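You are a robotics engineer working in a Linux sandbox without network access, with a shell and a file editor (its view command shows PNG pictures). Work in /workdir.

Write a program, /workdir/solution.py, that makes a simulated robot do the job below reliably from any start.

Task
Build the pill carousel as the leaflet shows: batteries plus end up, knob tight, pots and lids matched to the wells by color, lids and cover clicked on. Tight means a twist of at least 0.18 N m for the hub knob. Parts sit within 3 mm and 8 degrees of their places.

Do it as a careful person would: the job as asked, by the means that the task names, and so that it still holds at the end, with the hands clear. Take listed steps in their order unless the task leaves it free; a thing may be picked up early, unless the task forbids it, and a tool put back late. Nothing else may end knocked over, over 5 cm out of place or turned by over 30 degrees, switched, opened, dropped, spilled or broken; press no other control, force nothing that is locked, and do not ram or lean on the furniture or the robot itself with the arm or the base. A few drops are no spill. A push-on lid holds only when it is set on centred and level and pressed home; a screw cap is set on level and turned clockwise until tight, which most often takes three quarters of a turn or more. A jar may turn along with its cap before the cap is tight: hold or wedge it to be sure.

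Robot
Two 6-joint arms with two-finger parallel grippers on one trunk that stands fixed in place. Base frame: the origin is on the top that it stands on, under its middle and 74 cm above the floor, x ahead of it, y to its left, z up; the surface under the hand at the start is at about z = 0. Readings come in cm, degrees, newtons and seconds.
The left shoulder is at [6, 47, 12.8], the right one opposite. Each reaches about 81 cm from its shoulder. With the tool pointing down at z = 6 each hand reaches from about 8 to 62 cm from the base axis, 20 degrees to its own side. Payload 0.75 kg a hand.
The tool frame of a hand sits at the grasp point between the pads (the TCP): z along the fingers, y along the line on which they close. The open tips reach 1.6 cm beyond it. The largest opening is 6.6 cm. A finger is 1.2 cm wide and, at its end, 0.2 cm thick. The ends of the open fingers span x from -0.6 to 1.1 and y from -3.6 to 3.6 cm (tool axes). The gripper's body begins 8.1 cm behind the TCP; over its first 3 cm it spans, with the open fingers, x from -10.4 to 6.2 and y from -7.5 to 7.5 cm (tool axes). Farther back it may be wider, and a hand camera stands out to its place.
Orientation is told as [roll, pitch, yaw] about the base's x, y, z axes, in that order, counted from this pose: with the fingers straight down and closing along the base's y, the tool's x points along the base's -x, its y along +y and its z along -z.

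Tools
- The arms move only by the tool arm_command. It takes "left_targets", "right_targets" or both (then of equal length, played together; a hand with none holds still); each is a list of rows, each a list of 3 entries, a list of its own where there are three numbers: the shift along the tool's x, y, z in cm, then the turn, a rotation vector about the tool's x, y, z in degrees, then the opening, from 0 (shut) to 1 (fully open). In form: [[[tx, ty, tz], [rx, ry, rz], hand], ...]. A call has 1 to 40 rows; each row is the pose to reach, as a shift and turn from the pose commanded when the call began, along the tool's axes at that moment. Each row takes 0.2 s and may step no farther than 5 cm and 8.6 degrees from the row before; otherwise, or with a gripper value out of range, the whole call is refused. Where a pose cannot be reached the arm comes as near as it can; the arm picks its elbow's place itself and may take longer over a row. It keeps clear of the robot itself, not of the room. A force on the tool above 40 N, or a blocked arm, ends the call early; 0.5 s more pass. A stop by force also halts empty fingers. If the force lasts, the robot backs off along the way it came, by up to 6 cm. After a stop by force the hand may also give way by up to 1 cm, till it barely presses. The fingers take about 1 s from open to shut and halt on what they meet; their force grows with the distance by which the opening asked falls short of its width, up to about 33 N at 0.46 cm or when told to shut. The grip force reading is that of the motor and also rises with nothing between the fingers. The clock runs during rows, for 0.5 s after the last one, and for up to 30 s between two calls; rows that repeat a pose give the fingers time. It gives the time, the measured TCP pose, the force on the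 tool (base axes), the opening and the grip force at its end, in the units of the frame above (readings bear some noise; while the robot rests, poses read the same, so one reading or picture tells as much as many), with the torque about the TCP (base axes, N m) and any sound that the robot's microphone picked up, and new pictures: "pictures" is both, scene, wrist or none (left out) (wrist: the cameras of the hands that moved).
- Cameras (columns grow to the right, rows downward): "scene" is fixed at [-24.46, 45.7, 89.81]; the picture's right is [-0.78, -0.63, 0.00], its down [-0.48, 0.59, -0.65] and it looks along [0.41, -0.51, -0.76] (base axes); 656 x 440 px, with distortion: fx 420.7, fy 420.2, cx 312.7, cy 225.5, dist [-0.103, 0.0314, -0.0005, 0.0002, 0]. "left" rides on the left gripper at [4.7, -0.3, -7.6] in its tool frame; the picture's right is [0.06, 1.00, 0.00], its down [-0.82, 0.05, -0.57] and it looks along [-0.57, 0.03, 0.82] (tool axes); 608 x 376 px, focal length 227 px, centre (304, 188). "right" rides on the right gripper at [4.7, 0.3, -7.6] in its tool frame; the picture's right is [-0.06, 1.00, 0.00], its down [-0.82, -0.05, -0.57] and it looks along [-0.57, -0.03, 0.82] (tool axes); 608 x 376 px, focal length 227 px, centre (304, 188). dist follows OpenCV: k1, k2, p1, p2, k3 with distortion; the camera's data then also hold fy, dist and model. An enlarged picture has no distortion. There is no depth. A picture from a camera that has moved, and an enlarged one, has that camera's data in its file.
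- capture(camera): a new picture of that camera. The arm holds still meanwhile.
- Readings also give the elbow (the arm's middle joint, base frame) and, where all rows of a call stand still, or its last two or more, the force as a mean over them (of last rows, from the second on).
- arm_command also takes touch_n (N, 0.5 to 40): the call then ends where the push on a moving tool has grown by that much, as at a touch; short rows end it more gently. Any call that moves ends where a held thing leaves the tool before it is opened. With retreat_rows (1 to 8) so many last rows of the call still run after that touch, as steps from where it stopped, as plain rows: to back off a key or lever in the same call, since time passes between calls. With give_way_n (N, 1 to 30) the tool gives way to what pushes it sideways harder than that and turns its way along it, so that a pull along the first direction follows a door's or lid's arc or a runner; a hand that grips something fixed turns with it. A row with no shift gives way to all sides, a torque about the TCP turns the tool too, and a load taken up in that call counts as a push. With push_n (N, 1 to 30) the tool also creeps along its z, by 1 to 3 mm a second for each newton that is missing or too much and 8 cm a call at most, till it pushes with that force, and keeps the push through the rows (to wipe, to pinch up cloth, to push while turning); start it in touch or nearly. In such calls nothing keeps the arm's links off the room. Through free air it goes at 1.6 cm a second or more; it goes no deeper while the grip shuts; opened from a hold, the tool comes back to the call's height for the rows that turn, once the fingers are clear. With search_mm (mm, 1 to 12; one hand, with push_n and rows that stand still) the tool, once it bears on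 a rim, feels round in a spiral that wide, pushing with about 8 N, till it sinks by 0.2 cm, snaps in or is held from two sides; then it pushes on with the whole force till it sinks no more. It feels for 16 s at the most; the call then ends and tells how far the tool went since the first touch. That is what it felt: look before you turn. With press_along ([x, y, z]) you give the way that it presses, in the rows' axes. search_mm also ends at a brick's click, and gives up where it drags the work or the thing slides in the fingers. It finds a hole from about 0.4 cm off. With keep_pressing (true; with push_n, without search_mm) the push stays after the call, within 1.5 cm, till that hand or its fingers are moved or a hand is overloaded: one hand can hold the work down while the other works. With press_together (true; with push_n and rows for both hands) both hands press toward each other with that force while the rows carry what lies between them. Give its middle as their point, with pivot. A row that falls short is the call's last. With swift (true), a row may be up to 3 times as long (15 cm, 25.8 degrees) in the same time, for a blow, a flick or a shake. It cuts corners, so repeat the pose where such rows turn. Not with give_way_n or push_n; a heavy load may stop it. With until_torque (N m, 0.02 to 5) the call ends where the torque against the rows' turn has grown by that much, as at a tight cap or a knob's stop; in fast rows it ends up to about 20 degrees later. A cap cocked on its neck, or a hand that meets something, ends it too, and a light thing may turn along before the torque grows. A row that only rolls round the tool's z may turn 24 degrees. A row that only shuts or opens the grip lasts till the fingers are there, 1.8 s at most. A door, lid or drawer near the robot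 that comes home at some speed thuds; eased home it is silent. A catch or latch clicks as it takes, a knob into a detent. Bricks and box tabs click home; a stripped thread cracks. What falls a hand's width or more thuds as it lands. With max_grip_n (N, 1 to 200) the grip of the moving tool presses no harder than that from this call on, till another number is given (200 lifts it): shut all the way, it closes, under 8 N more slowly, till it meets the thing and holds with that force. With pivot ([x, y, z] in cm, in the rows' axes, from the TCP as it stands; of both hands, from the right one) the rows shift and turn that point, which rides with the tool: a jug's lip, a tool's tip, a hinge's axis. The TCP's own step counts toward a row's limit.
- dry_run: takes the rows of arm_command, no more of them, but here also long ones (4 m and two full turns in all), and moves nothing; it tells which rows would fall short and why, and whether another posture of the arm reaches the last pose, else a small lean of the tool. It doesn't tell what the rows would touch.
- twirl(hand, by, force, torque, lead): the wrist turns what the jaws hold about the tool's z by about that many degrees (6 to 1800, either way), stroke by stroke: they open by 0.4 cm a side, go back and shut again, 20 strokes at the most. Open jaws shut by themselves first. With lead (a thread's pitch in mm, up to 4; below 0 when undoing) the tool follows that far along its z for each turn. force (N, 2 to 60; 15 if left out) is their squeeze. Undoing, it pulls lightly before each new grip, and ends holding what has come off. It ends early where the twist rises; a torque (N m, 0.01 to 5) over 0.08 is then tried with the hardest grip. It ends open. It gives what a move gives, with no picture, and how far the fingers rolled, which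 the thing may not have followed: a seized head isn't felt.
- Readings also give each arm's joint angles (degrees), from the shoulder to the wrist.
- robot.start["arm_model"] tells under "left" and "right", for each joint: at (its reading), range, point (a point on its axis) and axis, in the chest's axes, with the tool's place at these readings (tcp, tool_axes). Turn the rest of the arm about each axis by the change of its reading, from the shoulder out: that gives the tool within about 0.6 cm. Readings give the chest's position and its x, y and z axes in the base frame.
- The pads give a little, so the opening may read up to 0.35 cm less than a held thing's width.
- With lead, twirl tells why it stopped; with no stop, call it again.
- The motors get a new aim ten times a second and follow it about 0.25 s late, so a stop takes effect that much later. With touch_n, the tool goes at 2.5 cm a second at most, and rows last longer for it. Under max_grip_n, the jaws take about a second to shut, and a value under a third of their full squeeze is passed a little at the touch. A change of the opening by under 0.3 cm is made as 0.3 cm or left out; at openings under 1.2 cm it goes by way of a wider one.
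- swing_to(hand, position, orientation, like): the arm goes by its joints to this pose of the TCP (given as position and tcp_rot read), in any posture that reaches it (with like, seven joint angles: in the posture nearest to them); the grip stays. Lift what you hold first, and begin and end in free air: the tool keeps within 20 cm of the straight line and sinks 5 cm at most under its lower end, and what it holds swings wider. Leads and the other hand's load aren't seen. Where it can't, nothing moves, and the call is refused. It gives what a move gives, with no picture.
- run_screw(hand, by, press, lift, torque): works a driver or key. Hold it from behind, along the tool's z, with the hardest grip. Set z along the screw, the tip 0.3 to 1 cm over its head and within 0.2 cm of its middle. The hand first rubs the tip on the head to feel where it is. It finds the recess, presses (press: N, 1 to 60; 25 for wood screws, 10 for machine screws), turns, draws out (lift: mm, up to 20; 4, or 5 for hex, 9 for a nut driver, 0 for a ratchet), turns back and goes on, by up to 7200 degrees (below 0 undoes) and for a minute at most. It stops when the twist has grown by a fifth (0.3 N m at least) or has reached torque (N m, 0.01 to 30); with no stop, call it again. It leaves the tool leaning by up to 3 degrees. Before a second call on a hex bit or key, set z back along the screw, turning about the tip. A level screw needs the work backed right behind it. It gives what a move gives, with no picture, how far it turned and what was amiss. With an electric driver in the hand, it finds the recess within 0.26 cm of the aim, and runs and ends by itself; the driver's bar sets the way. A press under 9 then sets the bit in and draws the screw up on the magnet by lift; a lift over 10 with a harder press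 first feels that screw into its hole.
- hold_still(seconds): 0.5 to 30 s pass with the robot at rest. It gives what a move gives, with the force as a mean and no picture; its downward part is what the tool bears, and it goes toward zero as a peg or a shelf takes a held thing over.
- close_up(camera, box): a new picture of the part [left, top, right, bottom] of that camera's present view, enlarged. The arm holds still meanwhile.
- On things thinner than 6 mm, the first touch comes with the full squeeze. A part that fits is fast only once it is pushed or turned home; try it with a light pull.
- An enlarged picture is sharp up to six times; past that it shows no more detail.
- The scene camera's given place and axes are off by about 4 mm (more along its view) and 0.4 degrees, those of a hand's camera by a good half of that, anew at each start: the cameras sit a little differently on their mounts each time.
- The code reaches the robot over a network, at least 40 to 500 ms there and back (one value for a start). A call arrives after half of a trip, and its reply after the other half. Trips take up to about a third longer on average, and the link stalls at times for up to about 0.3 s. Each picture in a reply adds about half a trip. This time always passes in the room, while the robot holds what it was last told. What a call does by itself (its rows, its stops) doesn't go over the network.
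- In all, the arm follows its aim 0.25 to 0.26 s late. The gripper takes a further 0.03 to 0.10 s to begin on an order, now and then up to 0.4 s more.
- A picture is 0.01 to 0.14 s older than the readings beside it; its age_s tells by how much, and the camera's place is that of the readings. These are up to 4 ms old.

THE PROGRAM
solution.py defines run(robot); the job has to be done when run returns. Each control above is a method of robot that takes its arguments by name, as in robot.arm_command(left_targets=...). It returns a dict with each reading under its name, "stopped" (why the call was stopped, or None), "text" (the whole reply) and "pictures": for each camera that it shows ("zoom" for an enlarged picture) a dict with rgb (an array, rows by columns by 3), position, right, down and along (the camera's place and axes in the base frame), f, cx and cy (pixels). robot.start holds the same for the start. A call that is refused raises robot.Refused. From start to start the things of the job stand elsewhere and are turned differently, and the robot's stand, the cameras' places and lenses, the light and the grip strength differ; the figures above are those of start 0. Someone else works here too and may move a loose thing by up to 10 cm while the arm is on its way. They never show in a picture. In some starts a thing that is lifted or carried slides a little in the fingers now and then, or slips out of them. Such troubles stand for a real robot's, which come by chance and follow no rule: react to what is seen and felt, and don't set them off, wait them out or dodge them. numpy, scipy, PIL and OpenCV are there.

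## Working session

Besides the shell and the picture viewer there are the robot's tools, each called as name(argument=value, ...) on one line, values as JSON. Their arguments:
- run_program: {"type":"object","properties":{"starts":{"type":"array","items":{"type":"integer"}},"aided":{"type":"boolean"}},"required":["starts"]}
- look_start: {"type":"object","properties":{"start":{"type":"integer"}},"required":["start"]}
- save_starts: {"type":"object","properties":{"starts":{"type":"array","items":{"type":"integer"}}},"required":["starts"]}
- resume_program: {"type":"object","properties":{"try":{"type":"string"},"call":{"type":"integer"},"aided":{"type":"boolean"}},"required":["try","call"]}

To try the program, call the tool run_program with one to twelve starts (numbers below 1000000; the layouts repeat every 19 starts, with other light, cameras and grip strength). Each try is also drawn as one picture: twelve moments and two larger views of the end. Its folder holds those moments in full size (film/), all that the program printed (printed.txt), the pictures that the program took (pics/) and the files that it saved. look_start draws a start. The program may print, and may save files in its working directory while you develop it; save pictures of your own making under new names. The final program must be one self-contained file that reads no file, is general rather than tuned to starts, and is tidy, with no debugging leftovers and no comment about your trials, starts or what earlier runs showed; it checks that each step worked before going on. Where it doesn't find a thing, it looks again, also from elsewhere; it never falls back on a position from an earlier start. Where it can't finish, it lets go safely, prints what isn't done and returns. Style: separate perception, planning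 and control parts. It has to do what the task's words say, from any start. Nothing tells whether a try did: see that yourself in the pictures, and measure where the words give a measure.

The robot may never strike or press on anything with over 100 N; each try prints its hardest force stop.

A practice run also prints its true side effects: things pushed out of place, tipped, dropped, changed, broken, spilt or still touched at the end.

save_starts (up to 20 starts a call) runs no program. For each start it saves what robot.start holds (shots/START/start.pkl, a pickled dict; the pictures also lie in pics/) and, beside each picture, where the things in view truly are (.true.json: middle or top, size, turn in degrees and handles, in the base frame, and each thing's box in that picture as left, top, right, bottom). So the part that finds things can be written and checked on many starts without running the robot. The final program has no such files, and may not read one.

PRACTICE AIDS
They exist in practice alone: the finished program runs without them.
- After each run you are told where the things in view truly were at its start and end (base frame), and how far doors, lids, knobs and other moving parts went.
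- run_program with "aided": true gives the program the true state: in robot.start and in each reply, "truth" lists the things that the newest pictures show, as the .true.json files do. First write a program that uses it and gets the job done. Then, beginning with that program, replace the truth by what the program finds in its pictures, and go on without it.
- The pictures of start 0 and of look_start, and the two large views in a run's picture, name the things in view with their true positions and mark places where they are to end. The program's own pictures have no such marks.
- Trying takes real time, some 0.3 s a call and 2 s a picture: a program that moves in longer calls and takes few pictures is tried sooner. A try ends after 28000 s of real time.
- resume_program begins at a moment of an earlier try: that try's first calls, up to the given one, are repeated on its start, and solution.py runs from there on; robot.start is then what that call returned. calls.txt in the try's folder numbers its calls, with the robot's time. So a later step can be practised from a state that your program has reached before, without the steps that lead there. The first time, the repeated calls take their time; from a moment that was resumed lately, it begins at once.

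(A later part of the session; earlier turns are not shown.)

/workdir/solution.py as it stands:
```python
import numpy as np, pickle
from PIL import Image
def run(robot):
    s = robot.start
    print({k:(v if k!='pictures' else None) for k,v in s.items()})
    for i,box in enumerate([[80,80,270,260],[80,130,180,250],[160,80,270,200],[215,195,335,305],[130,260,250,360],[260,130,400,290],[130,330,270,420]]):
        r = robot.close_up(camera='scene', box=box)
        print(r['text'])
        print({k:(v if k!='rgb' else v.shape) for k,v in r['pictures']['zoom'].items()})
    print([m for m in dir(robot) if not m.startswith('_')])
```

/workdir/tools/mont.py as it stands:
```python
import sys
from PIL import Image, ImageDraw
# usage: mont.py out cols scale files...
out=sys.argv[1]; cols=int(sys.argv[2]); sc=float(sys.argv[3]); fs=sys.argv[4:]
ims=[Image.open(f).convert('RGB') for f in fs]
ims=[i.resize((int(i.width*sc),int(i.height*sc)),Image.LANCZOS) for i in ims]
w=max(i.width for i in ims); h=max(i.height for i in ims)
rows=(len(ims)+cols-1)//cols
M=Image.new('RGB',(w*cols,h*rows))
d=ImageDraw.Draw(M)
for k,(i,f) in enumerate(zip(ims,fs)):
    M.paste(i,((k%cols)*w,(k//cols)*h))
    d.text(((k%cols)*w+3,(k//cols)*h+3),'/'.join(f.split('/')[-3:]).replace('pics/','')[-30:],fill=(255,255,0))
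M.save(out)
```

View /workdir/view/a.png

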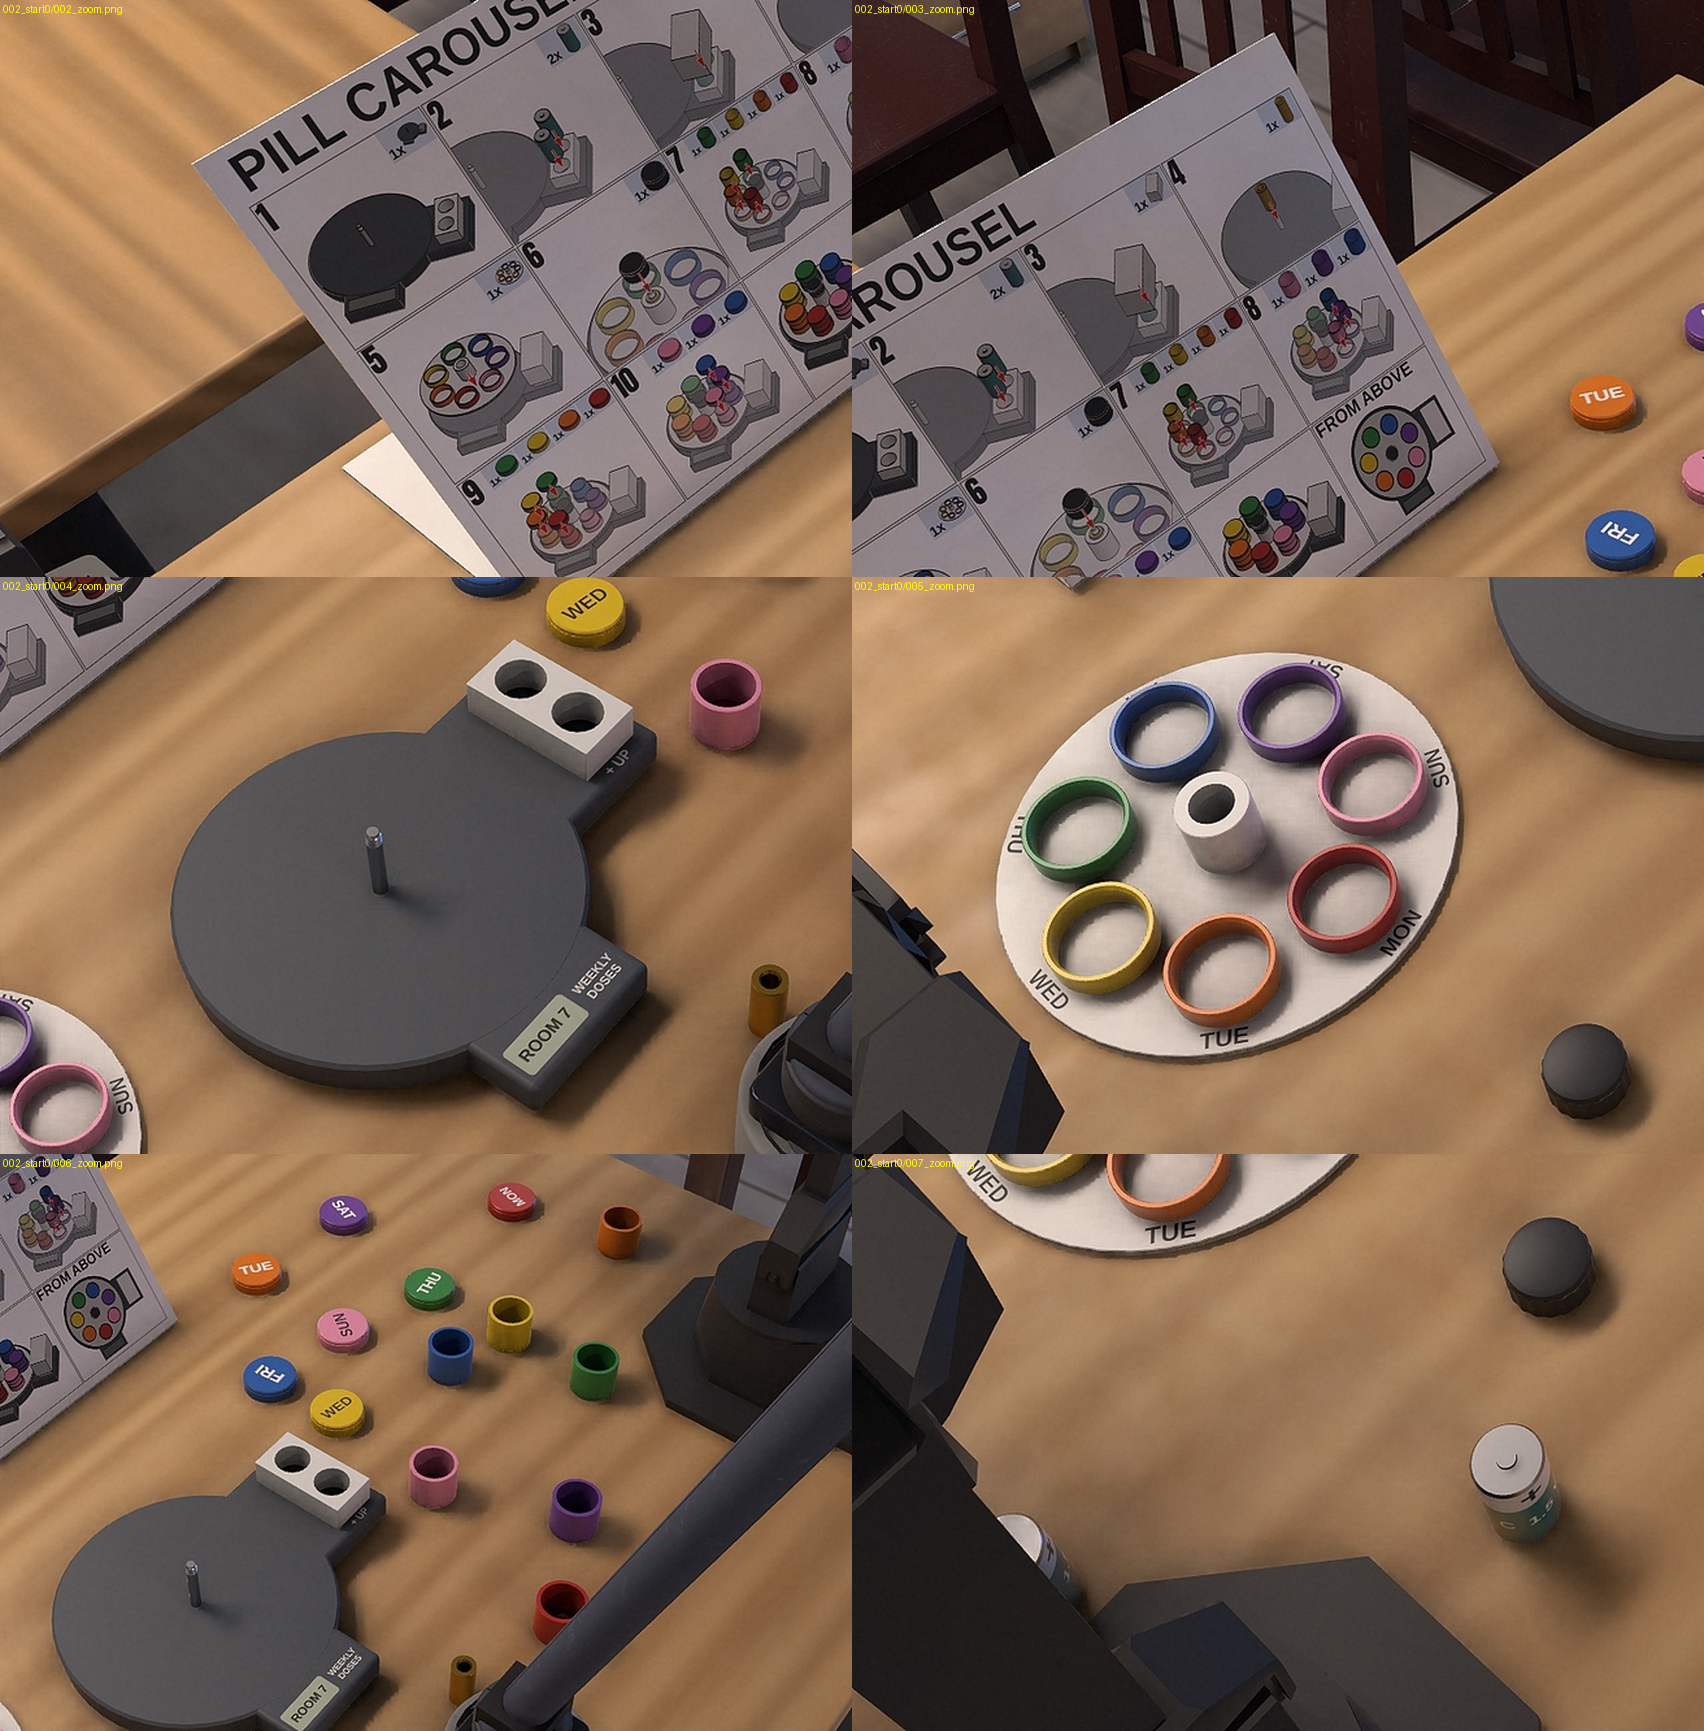

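```bash
cd /workdir; python3 tools/mont.py view/a.png 3 1 shots/{1,2,3,4,5,6,7,8,9}/pics/000_scene.png; python3 tools/mont.py view/b.png 3 1 shots/{10,11,12,13,14,15,16,17,18}/pics/000_scene.png
python3 - <<'EOF'
import json,pickle
for s in range(19):
    st=pickle.load(open(f'shots/{s}/start.pkl','rb'))
    T={}
    for c in ['scene','left','right']:
        for t in json.load(open(f'shots/{s}/pics/000_{c}.true.json'))['things']:
            T[(t['name'],tuple(t['centre']))]=t
    p=st['pictures']['scene']
    print(s, 'cam',p['position'],p['along'],p['f'],p['rgb'].shape, st['left_position'],st['right_position'], st['chest position'])
    print('   ', '; '.join(f"{t['name']} {t['centre'][:2]} {t['yaw']:.0f}" + (f" tilt{t['tilt']}" if t['tilt'] else '') for t in T.values() if 'pill pot' not in t['name']))
    if s==0: print(st.keys())
names={}
for s in range(19):
    for c in ['scene','left','right']:
        for t in json.load(open(f'shots/{s}/pics/000_{c}.true.json'))['things']:
            names.setdefault(t['name'],set()).add((tuple(t['size']),tuple(t['foot_top_z']),tuple(sorted(t.keys()))))
for k,v in names.items(): print(k,v)
EOF
```

```text
0 cam [-24.46  45.7   89.81] [ 0.4083 -0.5053 -0.7602] 420.7 (440, 656, 3) [39.43, 46.86, 20.23] [39.41, -46.91, 20.16] [-0.01, 0.01, 12.78]
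    carousel base [24.3, 0.3] -89; battery [7.4, 32.0] -8; battery [18.6, 44.8] 54; brass bushing [6.8, -3.4] 101; day wheel [32.5, 27.1] -80
dict_keys(['stopped', 'text', 'time_s', 'left_position', 'left_tcp_rot', 'left_contact_force', 'left_ft_torque', 'left_finger_gap', 'left_finger_force', 'left_joint angles', 'left_elbow', 'right_position', 'right_tcp_rot', 'right_contact_force', 'right_ft_torque', 'right_finger_gap', 'right_finger_force', 'right_joint angles', 'right_elbow', 'chest position', 'chest axes', 'pictures', 'arm_model'])
1 cam [-2.16 63.25 85.39] [ 0.3445 -0.5762 -0.7412] 415.8 (440, 656, 3) [28.77, 1.11, 21.55] [39.48, -46.94, 21.06] [-0.01, -0.0, 12.79]
    carousel base [36.0, 10.3] 3; battery [27.6, 29.9] -125; battery [8.6, 14.0] -106; brass bushing [17.1, 39.6] -168; day wheel [41.3, 37.0] -180
2 cam [-29.85  76.18 116.94] [ 0.387  -0.5421 -0.7459] 562.0 (440, 656, 3) [34.23, 8.29, 21.63] [39.22, -30.97, 24.91] [0.0, 0.01, 12.8]
    carousel base [25.9, 4.0] -15; battery [37.3, 50.1] -100; battery [8.7, 27.2] 142; brass bushing [57.1, 39.8] -12; day wheel [40.9, 33.2] -74
3 cam [-70.56 106.57 111.81] [ 0.5772 -0.5925 -0.5619] 562.0 (440, 656, 3) [28.71, 1.68, 21.45] [29.64, -29.65, 31.7] [0.01, -0.0, 12.8]
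    carousel base [35.6, 5.4] -91; battery [19.2, 13.0] 78; battery [21.8, 22.9] -3; brass bushing [44.0, 50.3] 170; day wheel [41.0, 33.5] -65
4 cam [-2.73 74.27 96.53] [ 0.193  -0.5853 -0.7875] 378.8 (440, 656, 3) [35.02, 3.75, 21.51] [31.21, -27.89, 29.07] [-0.01, 0.01, 12.81]
    carousel base [24.4, 3.1] -90; battery [22.9, 34.0] -10; battery [35.6, 61.5] -65; brass bushing [24.1, 40.5] 17; day wheel [39.2, 33.7] -76
5 cam [-23.5   61.23  68.95] [ 0.5412 -0.5787 -0.6101] 467.9 (440, 656, 3) [39.55, 46.88, 23.85] [34.93, -45.14, 24.56] [0.01, 0.01, 12.79]
    carousel base [37.6, -5.8] 87; battery [24.1, 43.3] 3; battery [17.9, 35.4] -162; brass bushing [21.1, -16.6] 76; day wheel [39.1, 25.6] -61
6 cam [-48.6  123.99 127.82] [ 0.4527 -0.629  -0.632 ] 562.0 (440, 656, 3) [34.4, 7.53, 21.54] [31.16, -28.0, 33.92] [-0.0, 0.0, 12.81]
    carousel base [32.3, 5.4] -90; battery [32.0, 56.2] 170; battery [25.4, 49.7] -120; brass bushing [19.9, 40.2] 21; day wheel [39.7, 33.2] -73
7 cam [-58.18  78.54  91.4 ] [ 0.5903 -0.578  -0.5634] 562.0 (440, 656, 3) [39.61, 47.01, 26.95] [32.56, -38.76, 27.57] [0.01, 0.0, 12.82]
    carousel base [37.3, -4.5] 0; battery [19.0, 19.3] -99; battery [24.0, 33.4] 130; brass bushing [31.5, 45.8] 5; day wheel [41.0, 23.5] -65
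8 cam [-13.29  42.08 101.76] [ 0.3705 -0.416  -0.8304] 456.4 (440, 656, 3) [39.48, 46.87, 20.2] [28.53, -36.17, 33.44] [0.01, -0.03, 12.79]
    carousel base [32.5, -14.1] -90; battery [30.5, 38.4] 121; battery [13.0, 31.0] 100; brass bushing [22.8, 5.5] -119; day wheel [39.6, 14.9] -62
9 cam [-22.09  69.84  72.01] [ 0.5153 -0.6157 -0.5961] 501.0 (440, 656, 3) [28.69, 1.35, 21.46] [30.33, -28.94, 31.9] [0.01, 0.01, 12.79]
    carousel base [32.5, 5.9] -90; battery [22.5, 34.2] 6; battery [7.8, 33.6] 84; brass bushing [36.5, 52.4] -1; day wheel [40.3, 34.2] -79
10 cam [-13.07  58.82  82.17] [ 0.4208 -0.5638 -0.7107] 424.4 (440, 656, 3) [28.88, -0.4, 21.8] [25.5, -39.46, 26.47] [0.0, -0.0, 12.79]
    carousel base [30.7, -0.7] -89; battery [8.7, 9.8] 16; battery [19.8, 41.9] -106; brass bushing [46.0, 8.0] 175; day wheel [38.7, 26.6] -177
11 cam [-28.68  73.56  76.13] [ 0.4911 -0.5737 -0.6555] 483.9 (440, 656, 3) [35.07, 3.17, 21.41] [33.77, -24.66, 26.67] [-0.0, -0.03, 12.8]
    carousel base [31.4, 7.8] -79; battery [24.0, 59.2] -108; brass bushing [34.3, 28.0] 62; day wheel [49.4, 41.1] -177
12 cam [-13.51  70.   124.98] [ 0.2952 -0.4592 -0.8378] 539.9 (440, 656, 3) [28.72, 0.75, 21.42] [38.11, -38.15, 25.53] [0.0, -0.0, 12.8]
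    carousel base [32.5, 5.9] -90; battery [21.2, 48.5] -117; battery [13.4, 29.1] 0; brass bushing [22.4, 37.9] 62; day wheel [39.5, 34.3] -61
13 cam [-27.15  46.89  91.46] [ 0.5133 -0.4461 -0.7331] 532.7 (440, 656, 3) [39.64, 46.85, 27.86] [31.23, -37.76, 28.57] [-0.01, -0.01, 12.8]
    carousel base [34.1, -5.6] 9; battery [18.1, 31.5] 86; battery [19.6, 17.1] -78; brass bushing [23.4, -22.0] -88; day wheel [40.4, 24.6] -69
14 cam [-28.08  91.59 112.5 ] [ 0.4018 -0.5805 -0.7082] 562.0 (440, 656, 3) [34.93, 4.27, 21.42] [29.61, -29.59, 29.04] [0.03, 0.0, 12.79]
    carousel base [29.9, 5.8] -90; battery [22.2, 50.5] -150; battery [45.0, 58.6] -163; brass bushing [17.1, 26.7] -146; day wheel [40.8, 33.4] -78
15 cam [-5.39 61.79 99.22] [ 0.2592 -0.459  -0.8498] 391.1 (440, 656, 3) [33.26, 11.65, 21.56] [39.48, -46.92, 20.95] [0.01, -0.01, 12.8]
    carousel base [28.2, 9.4] -90; battery [15.6, 56.1] 102; battery [10.5, 33.9] 132; brass bushing [12.5, 26.9] -78; day wheel [35.2, 40.2] -69
16 cam [-46.4  -46.62  78.11] [ 0.6241  0.4092 -0.6656] 510.8 (440, 656, 3) [33.78, 10.2, 21.55] [29.56, -19.37, 30.57] [0.0, 0.0, 12.8]
    carousel base [27.7, 12.0] -90; battery [7.8, 19.6] 159; battery [11.3, 33.6] 3 tilt90; brass bushing [10.5, 11.5] -152; day wheel [43.5, 57.3] -89
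17 cam [ -56.4  -131.15  106.93] [ 0.4783  0.6819 -0.5534] 562.0 (440, 656, 3) [35.1, 2.76, 21.4] [39.4, -46.94, 20.62] [-0.0, 0.01, 12.79]
    carousel base [32.5, 5.9] -90; battery [42.7, 55.2] 69; battery [18.4, 47.1] -157; brass bushing [48.6, 8.2] -150; day wheel [39.2, 34.1] -70
18 cam [-26.86  72.48 114.46] [ 0.4091 -0.5254 -0.746 ] 562.0 (440, 656, 3) [39.55, 46.93, 23.57] [31.91, -36.35, 24.4] [-0.0, 0.03, 12.8]
    carousel base [27.7, -0.4] 168; battery [9.2, 18.7] 112; brass bushing [33.6, 47.6] 137; day wheel [41.0, 28.5] -65
carousel base {((27.0, 23.8, 7.0), (0.0, 7.0), ('centre', 'foot_top_z', 'name', 'size', 'tilt', 'yaw')), ((27.0, 23.8, 7.0), (0.0, 7.0), ('box', 'centre', 'foot_top_z', 'name', 'size', 'tilt', 'yaw'))}
battery {((2.6, 2.6, 5.0), (-0.5, 3.1), ('centre', 'foot_top_z', 'name', 'size', 'tilt', 'yaw')), ((2.6, 2.6, 5.0), (0.0, 5.0), ('centre', 'foot_top_z', 'name', 'size', 'tilt', 'yaw')), ((2.6, 2.6, 5.0), (-0.5, 3.1), ('box', 'centre', 'foot_top_z', 'name', 'size', 'tilt', 'yaw')), ((2.6, 2.6, 5.0), (0.0, 5.0), ('box', 'centre', 'foot_top_z', 'name', 'size', 'tilt', 'yaw'))}
pill pot {((3.8, 3.8, 3.4), (0.0, 3.4), ('box', 'centre', 'foot_top_z', 'name', 'size', 'tilt', 'yaw')), ((3.8, 3.8, 3.4), (0.0, 3.4), ('centre', 'foot_top_z', 'name', 'size', 'tilt', 'yaw'))}
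brass bushing {((1.8, 1.8, 3.8), (0.0, 3.8), ('centre', 'foot_top_z', 'name', 'size', 'tilt', 'yaw')), ((1.8, 1.8, 3.8), (0.0, 3.8), ('box', 'centre', 'foot_top_z', 'name', 'size', 'tilt', 'yaw'))}
day wheel {((19.6, 19.6, 3.6), (0.0, 3.6), ('centre', 'foot_top_z', 'name', 'size', 'tilt', 'yaw')), ((19.6, 19.6, 3.6), (0.0, 3.6), ('box', 'centre', 'foot_top_z', 'name', 'size', 'tilt', 'yaw'))}
pill pot lid {((4.5, 4.5, 1.2), (0.0, 1.3), ('box', 'centre', 'foot_top_z', 'name', 'size', 'tilt', 'yaw')), ((4.5, 4.5, 1.2), (0.0, 1.3), ('centre', 'foot_top_z', 'name', 'size', 'tilt', 'yaw'))}
```

View /workdir/view/a.png

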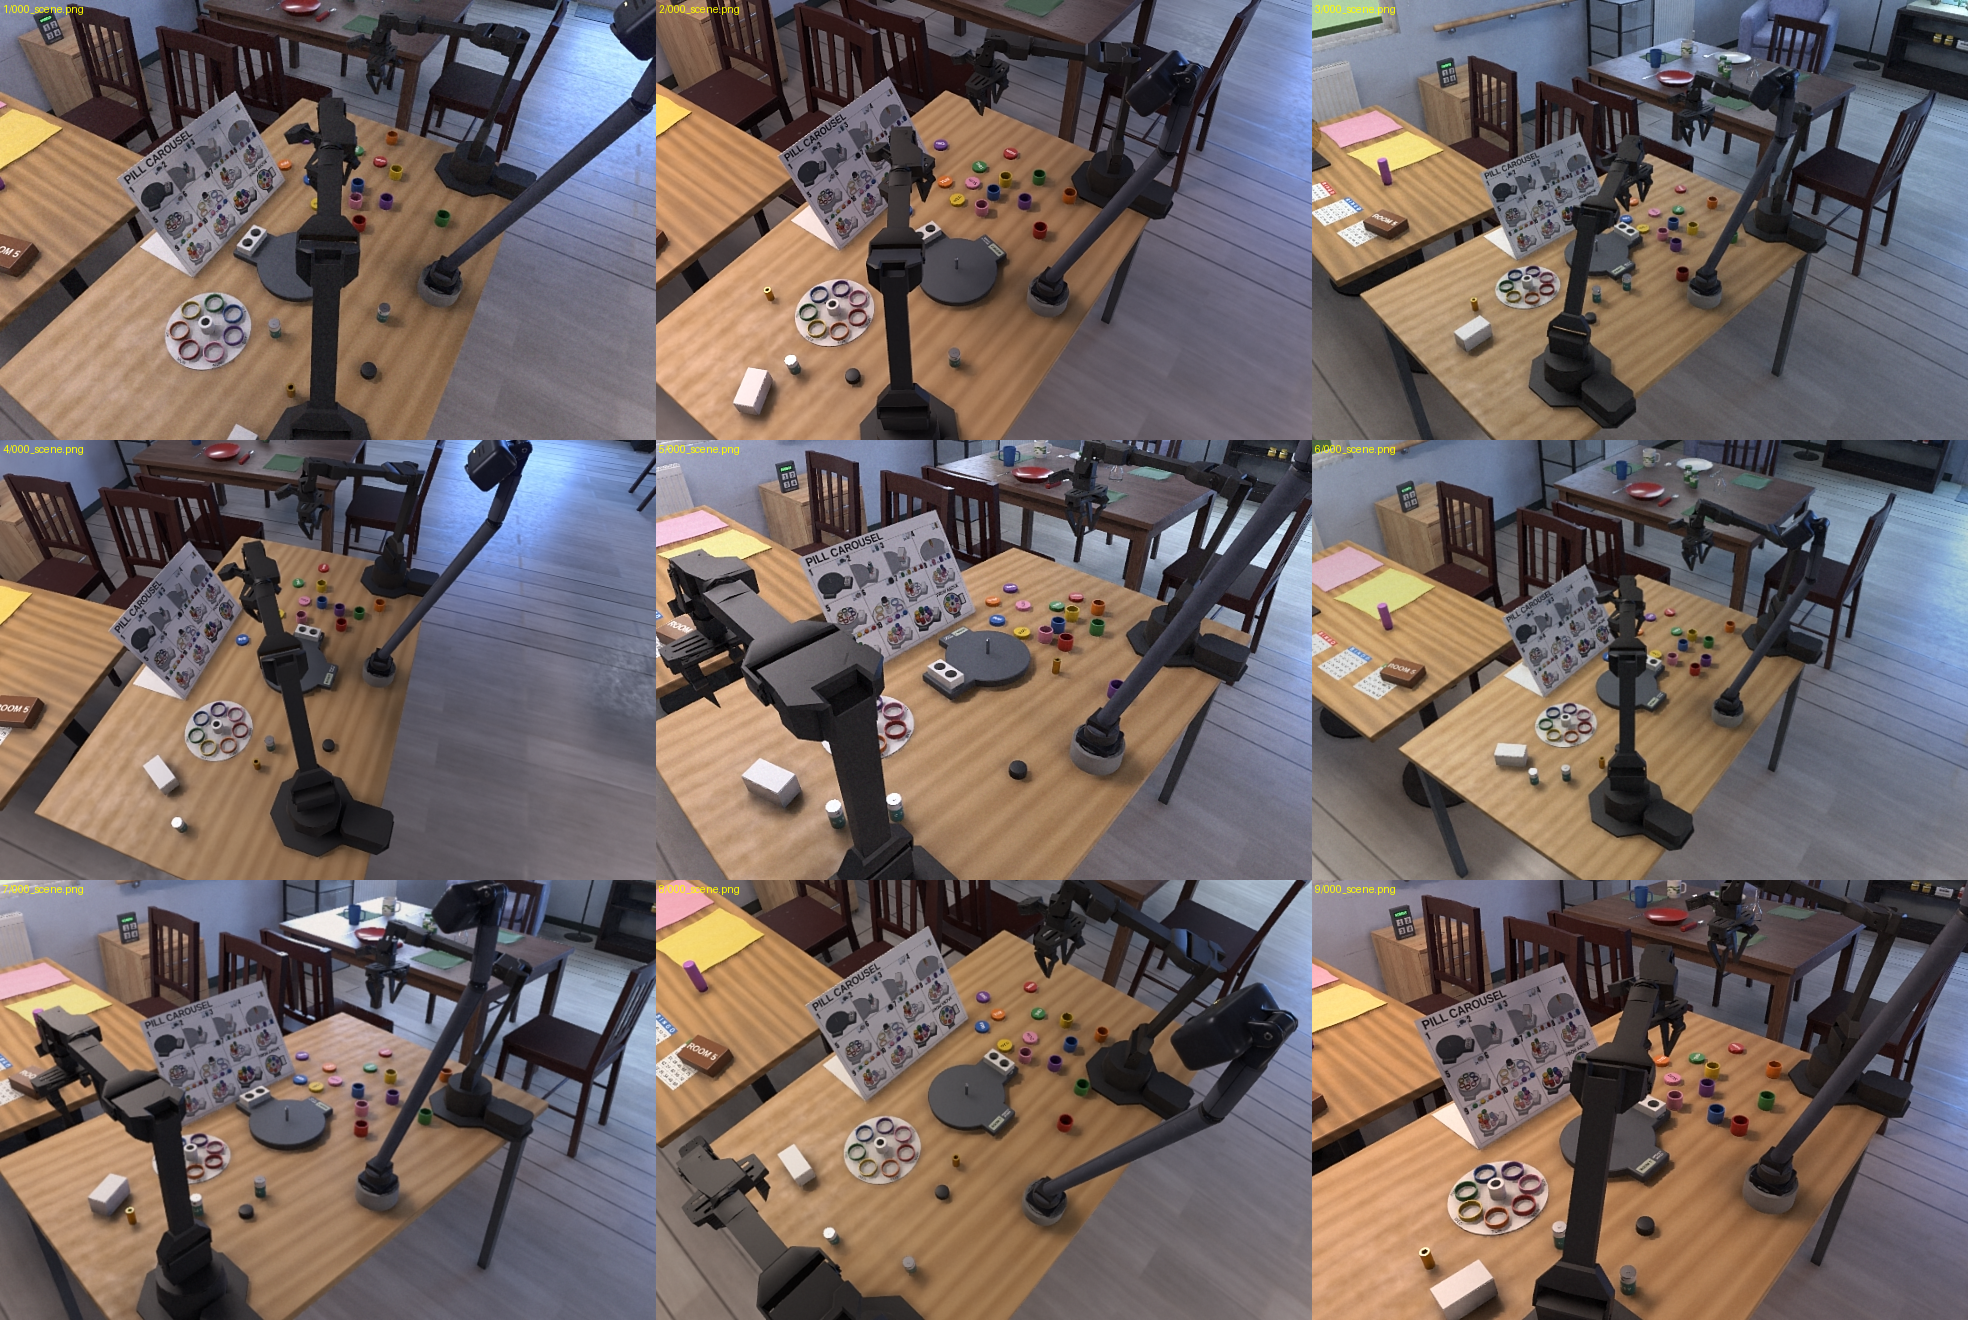

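View /workdir/view/b.png

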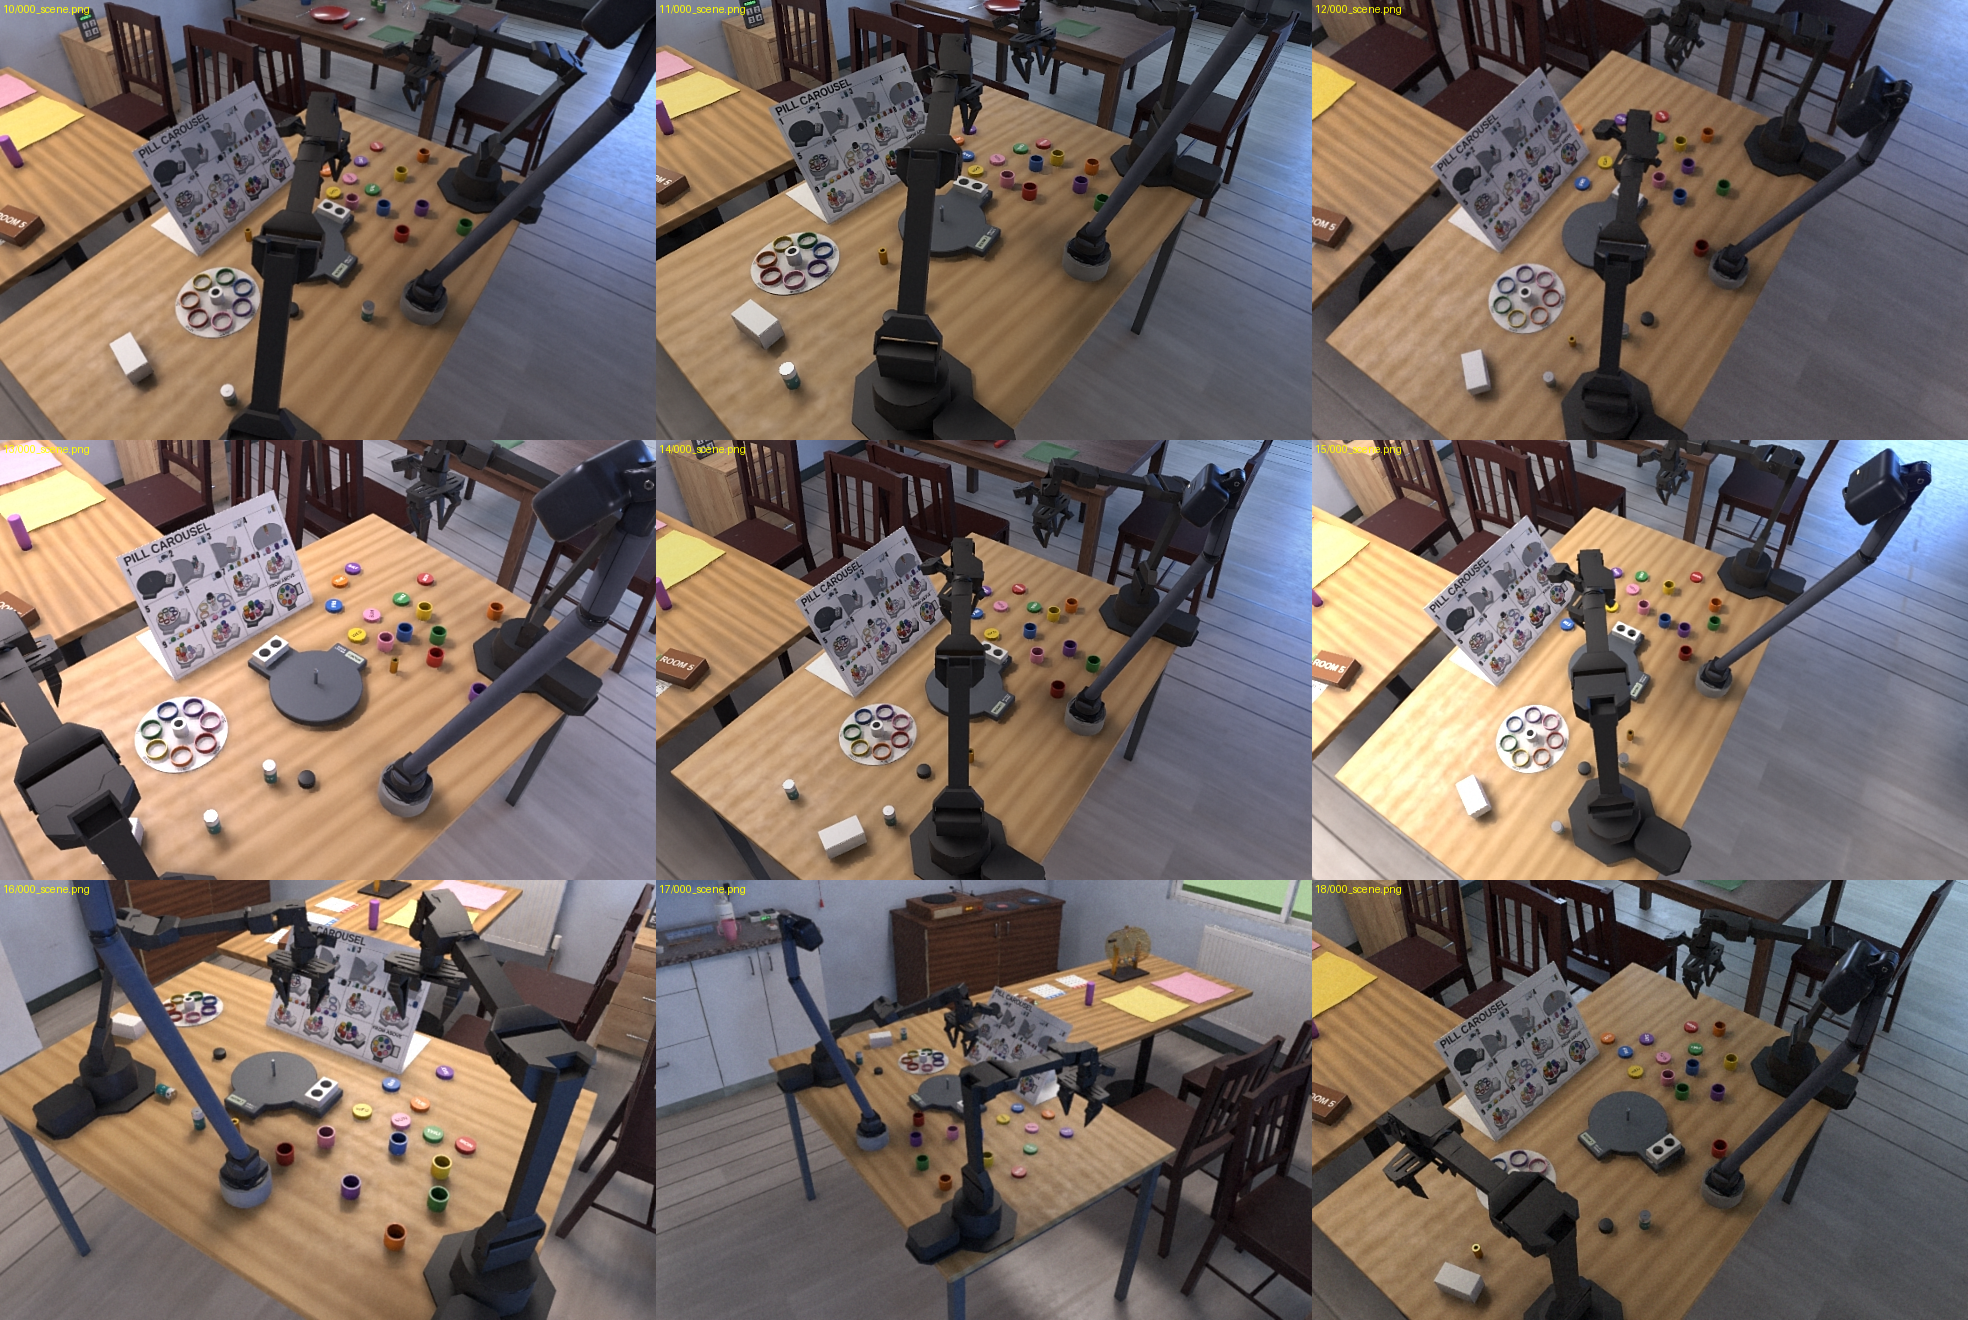

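```bash
cd /workdir
cat > dev0.py <<'EOF'
import numpy as np, pickle, time
from scipy.spatial.transform import Rotation as Rot
R0=np.diag([-1.,1,-1])
def rpy2R(r): return Rot.from_euler('xyz',r,degrees=True).as_matrix()@R0
def R2rpy(R): return Rot.from_matrix(R@R0).as_euler('xyz',degrees=True)
class Dev:
    def __init__(s,robot):
        s.r=robot; s.last=robot.start; s.log=[('start',{},s.strip(robot.start))]; s.grip={'left':1,'right':1}
    def strip(s,r):
        d=dict(r); d['pictures']={k:{a:b for a,b in v.items() if a!='rgb'} for k,v in (r.get('pictures') or {}).items()}; return d
    def call(s,name,**k):
        r=getattr(s.r,name)(**k)
        if 'left_position' in r: s.last=r
        s.log.append((name,k,s.strip(r)))
        return r
    def save(s): pickle.dump(s.log,open('log.pkl','wb'))
    def pose(s,h): return np.array(s.last[h+'_position']),rpy2R(s.last[h+'_tcp_rot'])
    def rows(s,h,p,R,step=3.5,ang=7,hold=1):
        p0,Rc=s.pose(h); d=Rc.T@(np.array(p)-p0); w=Rot.from_matrix(Rc.T@R).as_rotvec(degrees=True)
        n=int(max(1,np.ceil(np.linalg.norm(d)/step),np.ceil(np.linalg.norm(w)/ang)))
        return [[list(d*min(1,i/n)),list(w*min(1,i/n)),s.grip[h]] for i in range(1,n+1+hold)]
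    def go(s,h,p,rpy,**k):
        r=s.call('arm_command',**{h+'_targets':s.rows(h,p,rpy2R(rpy))},**k); s.show(h,r); return r
    def show(s,h,r,tag=''):
        print(len(s.log)-1,tag,r['time_s'],r[h+'_position'],r[h+'_tcp_rot'],'F',r[h+'_contact_force'],'q',r[h+'_joint angles'],r[h+'_finger_gap'],r[h+'_finger_force'],r['stopped'])
EOF
cat dev0.py > solution.py; cat >> solution.py <<'EOF'
def run(robot):
    D=Dev(robot)
    for box in [[110,95,215,175],[190,45,295,135],[135,160,240,245],[215,115,320,200],[262,130,312,180]]:
        D.call('close_up',camera='scene',box=box)
    h='left'
    r=D.go(h,[30,25,18],[0,0,-40],pictures='wrist'); print(r['text'])
    r=D.go(h,[30,25,18],[0,0,-40])
    r=D.go(h,[30,25,18],[0,0,-40])
    for ax in range(3):
        for d in [.1]*6+[-.1]*10+[.1]*4:
            v=[0,0,0]; v[ax]=d
            r=D.call('arm_command',left_targets=[[v,[0,0,0],1]]); D.show(h,r,str(v))
    print(D.call('hold_still',seconds=2)['text'])
    print(D.call('dry_run',left_targets=[[[-40,0,0],[0,0,0],1]])['text'])
    D.save()
EOF
```

```text
(no output)
```

run_program(starts=[13])

```text
start 13: the program ran to its end; ended at 60 s after 70 calls; force stops 0; side effects: none; picture: runs/003_start13/film.png
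truly, at the start (base frame, cm): carousel base middle [34.1, -5.6, 3.5], turned 9.0 degrees; battery middle [18.1, 31.5, 2.5], turned 86.0 degrees; battery middle [19.6, 17.1, 2.5], turned -78.0 degrees; pill pot middle [18.9, -31.3, 1.7], turned 22.0 degrees; pill pot middle [19.2, -55.8, 1.7], turned 146.0 degrees; pill pot middle [31.3, -41.8, 1.7], turned 116.0 degrees; pill pot middle [23.2, -37.5, 1.7], turned -85.0 degrees; pill pot middle [29.3, -32.1, 1.7], turned -93.0 degrees; pill pot middle [5.3, -29.9, 1.7], turned 40.0 degrees; pill pot middle [30.1, -26.2, 1.7], turned -91.0 degrees; brass bushing middle [23.4, -22.0, 1.9], turned -88.0 degrees; day wheel middle [40.4, 24.6, 1.8], turned -69.0 degrees; pill pot lid middle [40.6, -53.4, 0.6], turned 113.0 degrees; pill pot lid middle [55.3, -34.8, 0.6], turned -88.0 degrees; pill pot lid middle [37.0, -23.4, 0.6], turned -91.0 degrees; pill pot lid middle [39.2, -42.0, 0.6], turned -78.0 degrees
truly, at the end (base frame, cm): carousel base middle [34.1, -5.6, 3.5], turned 9.0 degrees; battery middle [18.1, 31.5, 2.5], turned 86.0 degrees; battery middle [19.6, 17.1, 2.5], turned -78.0 degrees; pill pot middle [18.9, -31.3, 1.7], turned 22.0 degrees; pill pot middle [19.2, -55.8, 1.7], turned 146.0 degrees; pill pot middle [31.3, -41.8, 1.7], turned 116.0 degrees; pill pot middle [23.2, -37.5, 1.7], turned -85.0 degrees; pill pot middle [29.3, -32.1, 1.7], turned -93.0 degrees; pill pot middle [5.3, -29.9, 1.7], turned 40.0 degrees; pill pot middle [30.1, -26.2, 1.7], turned -91.0 degrees; brass bushing middle [23.4, -22.0, 1.9], turned -88.0 degrees; day wheel middle [40.4, 24.6, 1.8], turned -69.0 degrees; pill pot lid middle [40.6, -53.4, 0.6], turned 113.0 degrees; pill pot lid middle [55.3, -34.8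, 0.6], turned -88.0 degrees; pill pot lid middle [37.0, -23.4, 0.6], turned -91.0 degrees; pill pot lid middle [39.2, -42.0, 0.6], turned -78.0 degrees
-39.9] F [-1.0, -0.2, -1.5] q [43.0, -4.8, 0.0, 106.3, 0.1, 79.6, 3.0] 6.61 0.1 None
58 [0, 0, -0.1] 48.3 [29.69, 24.88, 17.27] [-0.1, 1.2, -39.9] F [-1.4, -0.2, -3.1] q [43.0, -4.8, 0.0, 106.3, 0.1, 79.7, 3.0] 6.61 0.0 None
59 [0, 0, -0.1] 49.2 [29.62, 24.94, 17.28] [0.0, 1.4, -39.9] F [-2.6, 1.6, -3.4] q [43.0, -4.8, 0.0, 106.3, 0.1, 80.0, 3.0] 6.61 0.1 None
60 [0, 0, -0.1] 50.0 [29.63, 24.94, 17.3] [0.0, 1.3, -39.9] F [-2.0, 0.7, -3.7] q [43.0, -4.8, 0.0, 106.2, 0.1, 80.0, 3.0] 6.61 0.1 None
61 [0, 0, -0.1] 50.9 [29.65, 24.93, 17.41] [0.0, 1.4, -39.9] F [-2.8, 3.1, -4.7] q [43.0, -4.8, 0.0, 106.0, 0.1, 80.2, 2.9] 6.61 0.0 None
62 [0, 0, -0.1] 51.7 [29.6, 24.98, 17.43] [0.0, 1.6, -39.9] F [-1.6, 0.8, -4.9] q [43.0, -4.8, 0.0, 106.0, 0.1, 80.5, 3.0] 6.61 0.1 None
63 [0, 0, -0.1] 52.6 [29.6, 24.98, 17.55] [0.0, 1.6, -39.9] F [-2.0, 1.4, -4.5] q [43.0, -4.8, 0.0, 105.8, 0.1, 80.7, 2.9] 6.61 0.1 None
64 [0, 0, -0.1] 53.4 [29.62, 24.96, 17.6] [0.0, 1.5, -39.9] F [-1.8, 1.3, -4.1] q [43.0, -4.9, 0.0, 105.7, 0.1, 80.8, 2.9] 6.61 0.0 None
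65 [0, 0, 0.1] 54.3 [29.65, 24.92, 17.61] [0.0, 1.5, -39.9] F [-1.7, 0.9, -3.8] q [42.9, -4.9, 0.0, 105.6, 0.1, 80.8, 2.9] 6.61 0.0 None
66 [0, 0, 0.1] 55.1 [29.67, 24.9, 17.62] [-0.1, 1.4, -39.9] F [0.9, -1.8, -0.1] q [42.9, -4.9, 0.0, 105.6, 0.1, 80.7, 2.9] 6.61 0.0 None
67 [0, 0, 0.1] 56.0 [29.72, 24.89, 17.61] [-0.1, 1.2, -39.9] F [0.7, -2.1, 0.5] q [42.9, -4.9, 0.0, 105.6, 0.1, 80.5, 2.9] 6.61 0.1 None
68 [0, 0, 0.1] 56.9 [29.82, 24.8, 17.65] [-0.1, 0.9, -39.9] F [2.7, -2.9, 2.3] q [42.9, -4.9, 0.0, 105.6, 0.1, 80.1, 2.9] 6.61 0.1 None
time_s: 59.5
left_position: [29.81, 24.81, 17.63]
left_tcp_rot: [-0.1, 0.8, -39.9]
left_contact_force: [2.3, -2.4, 1.7]
left_mean force: [2.32, -2.53, 1.78]
left_ft_torque: [0.08, 0.05, 0.05]
left_finger_gap: 6.61
left_finger_force: 0.2
left_joint angles: [42.9, -4.9, 0.0, 105.7, 0.1, 80.1, 2.9]
left_elbow: [8.5, 44.7, 43.2]
right_position: [31.23, -37.75, 28.58]
right_tcp_rot: [-0.4, 0.6, 0.0]
right_contact_force: [0.9, 0.9, 0.1]
right_mean force: [0.33, 0.09, -0.42]
right_ft_torque: [0.05, -0.04, -0.01]
right_finger_gap: 6.61
right_finger_force: 0.1
right_joint angles: [20.3, -15.8, 0.0, 95.7, -0.1, 100.8, 20.2]
right_elbow: [3.7, -47.8, 43.28]
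chest position: [-0.01, -0.01, 12.8]
chest axes: [[1.0, 0.0, 0.0], [0.0, 1.0, 0.0], [0.0, 0.0, 1.0]]
left hand would fall short: row 1 (row 1: the arm is stretched; short by 17.7 cm and 0.0 degrees; no clear posture reaches the last pose from here)
```

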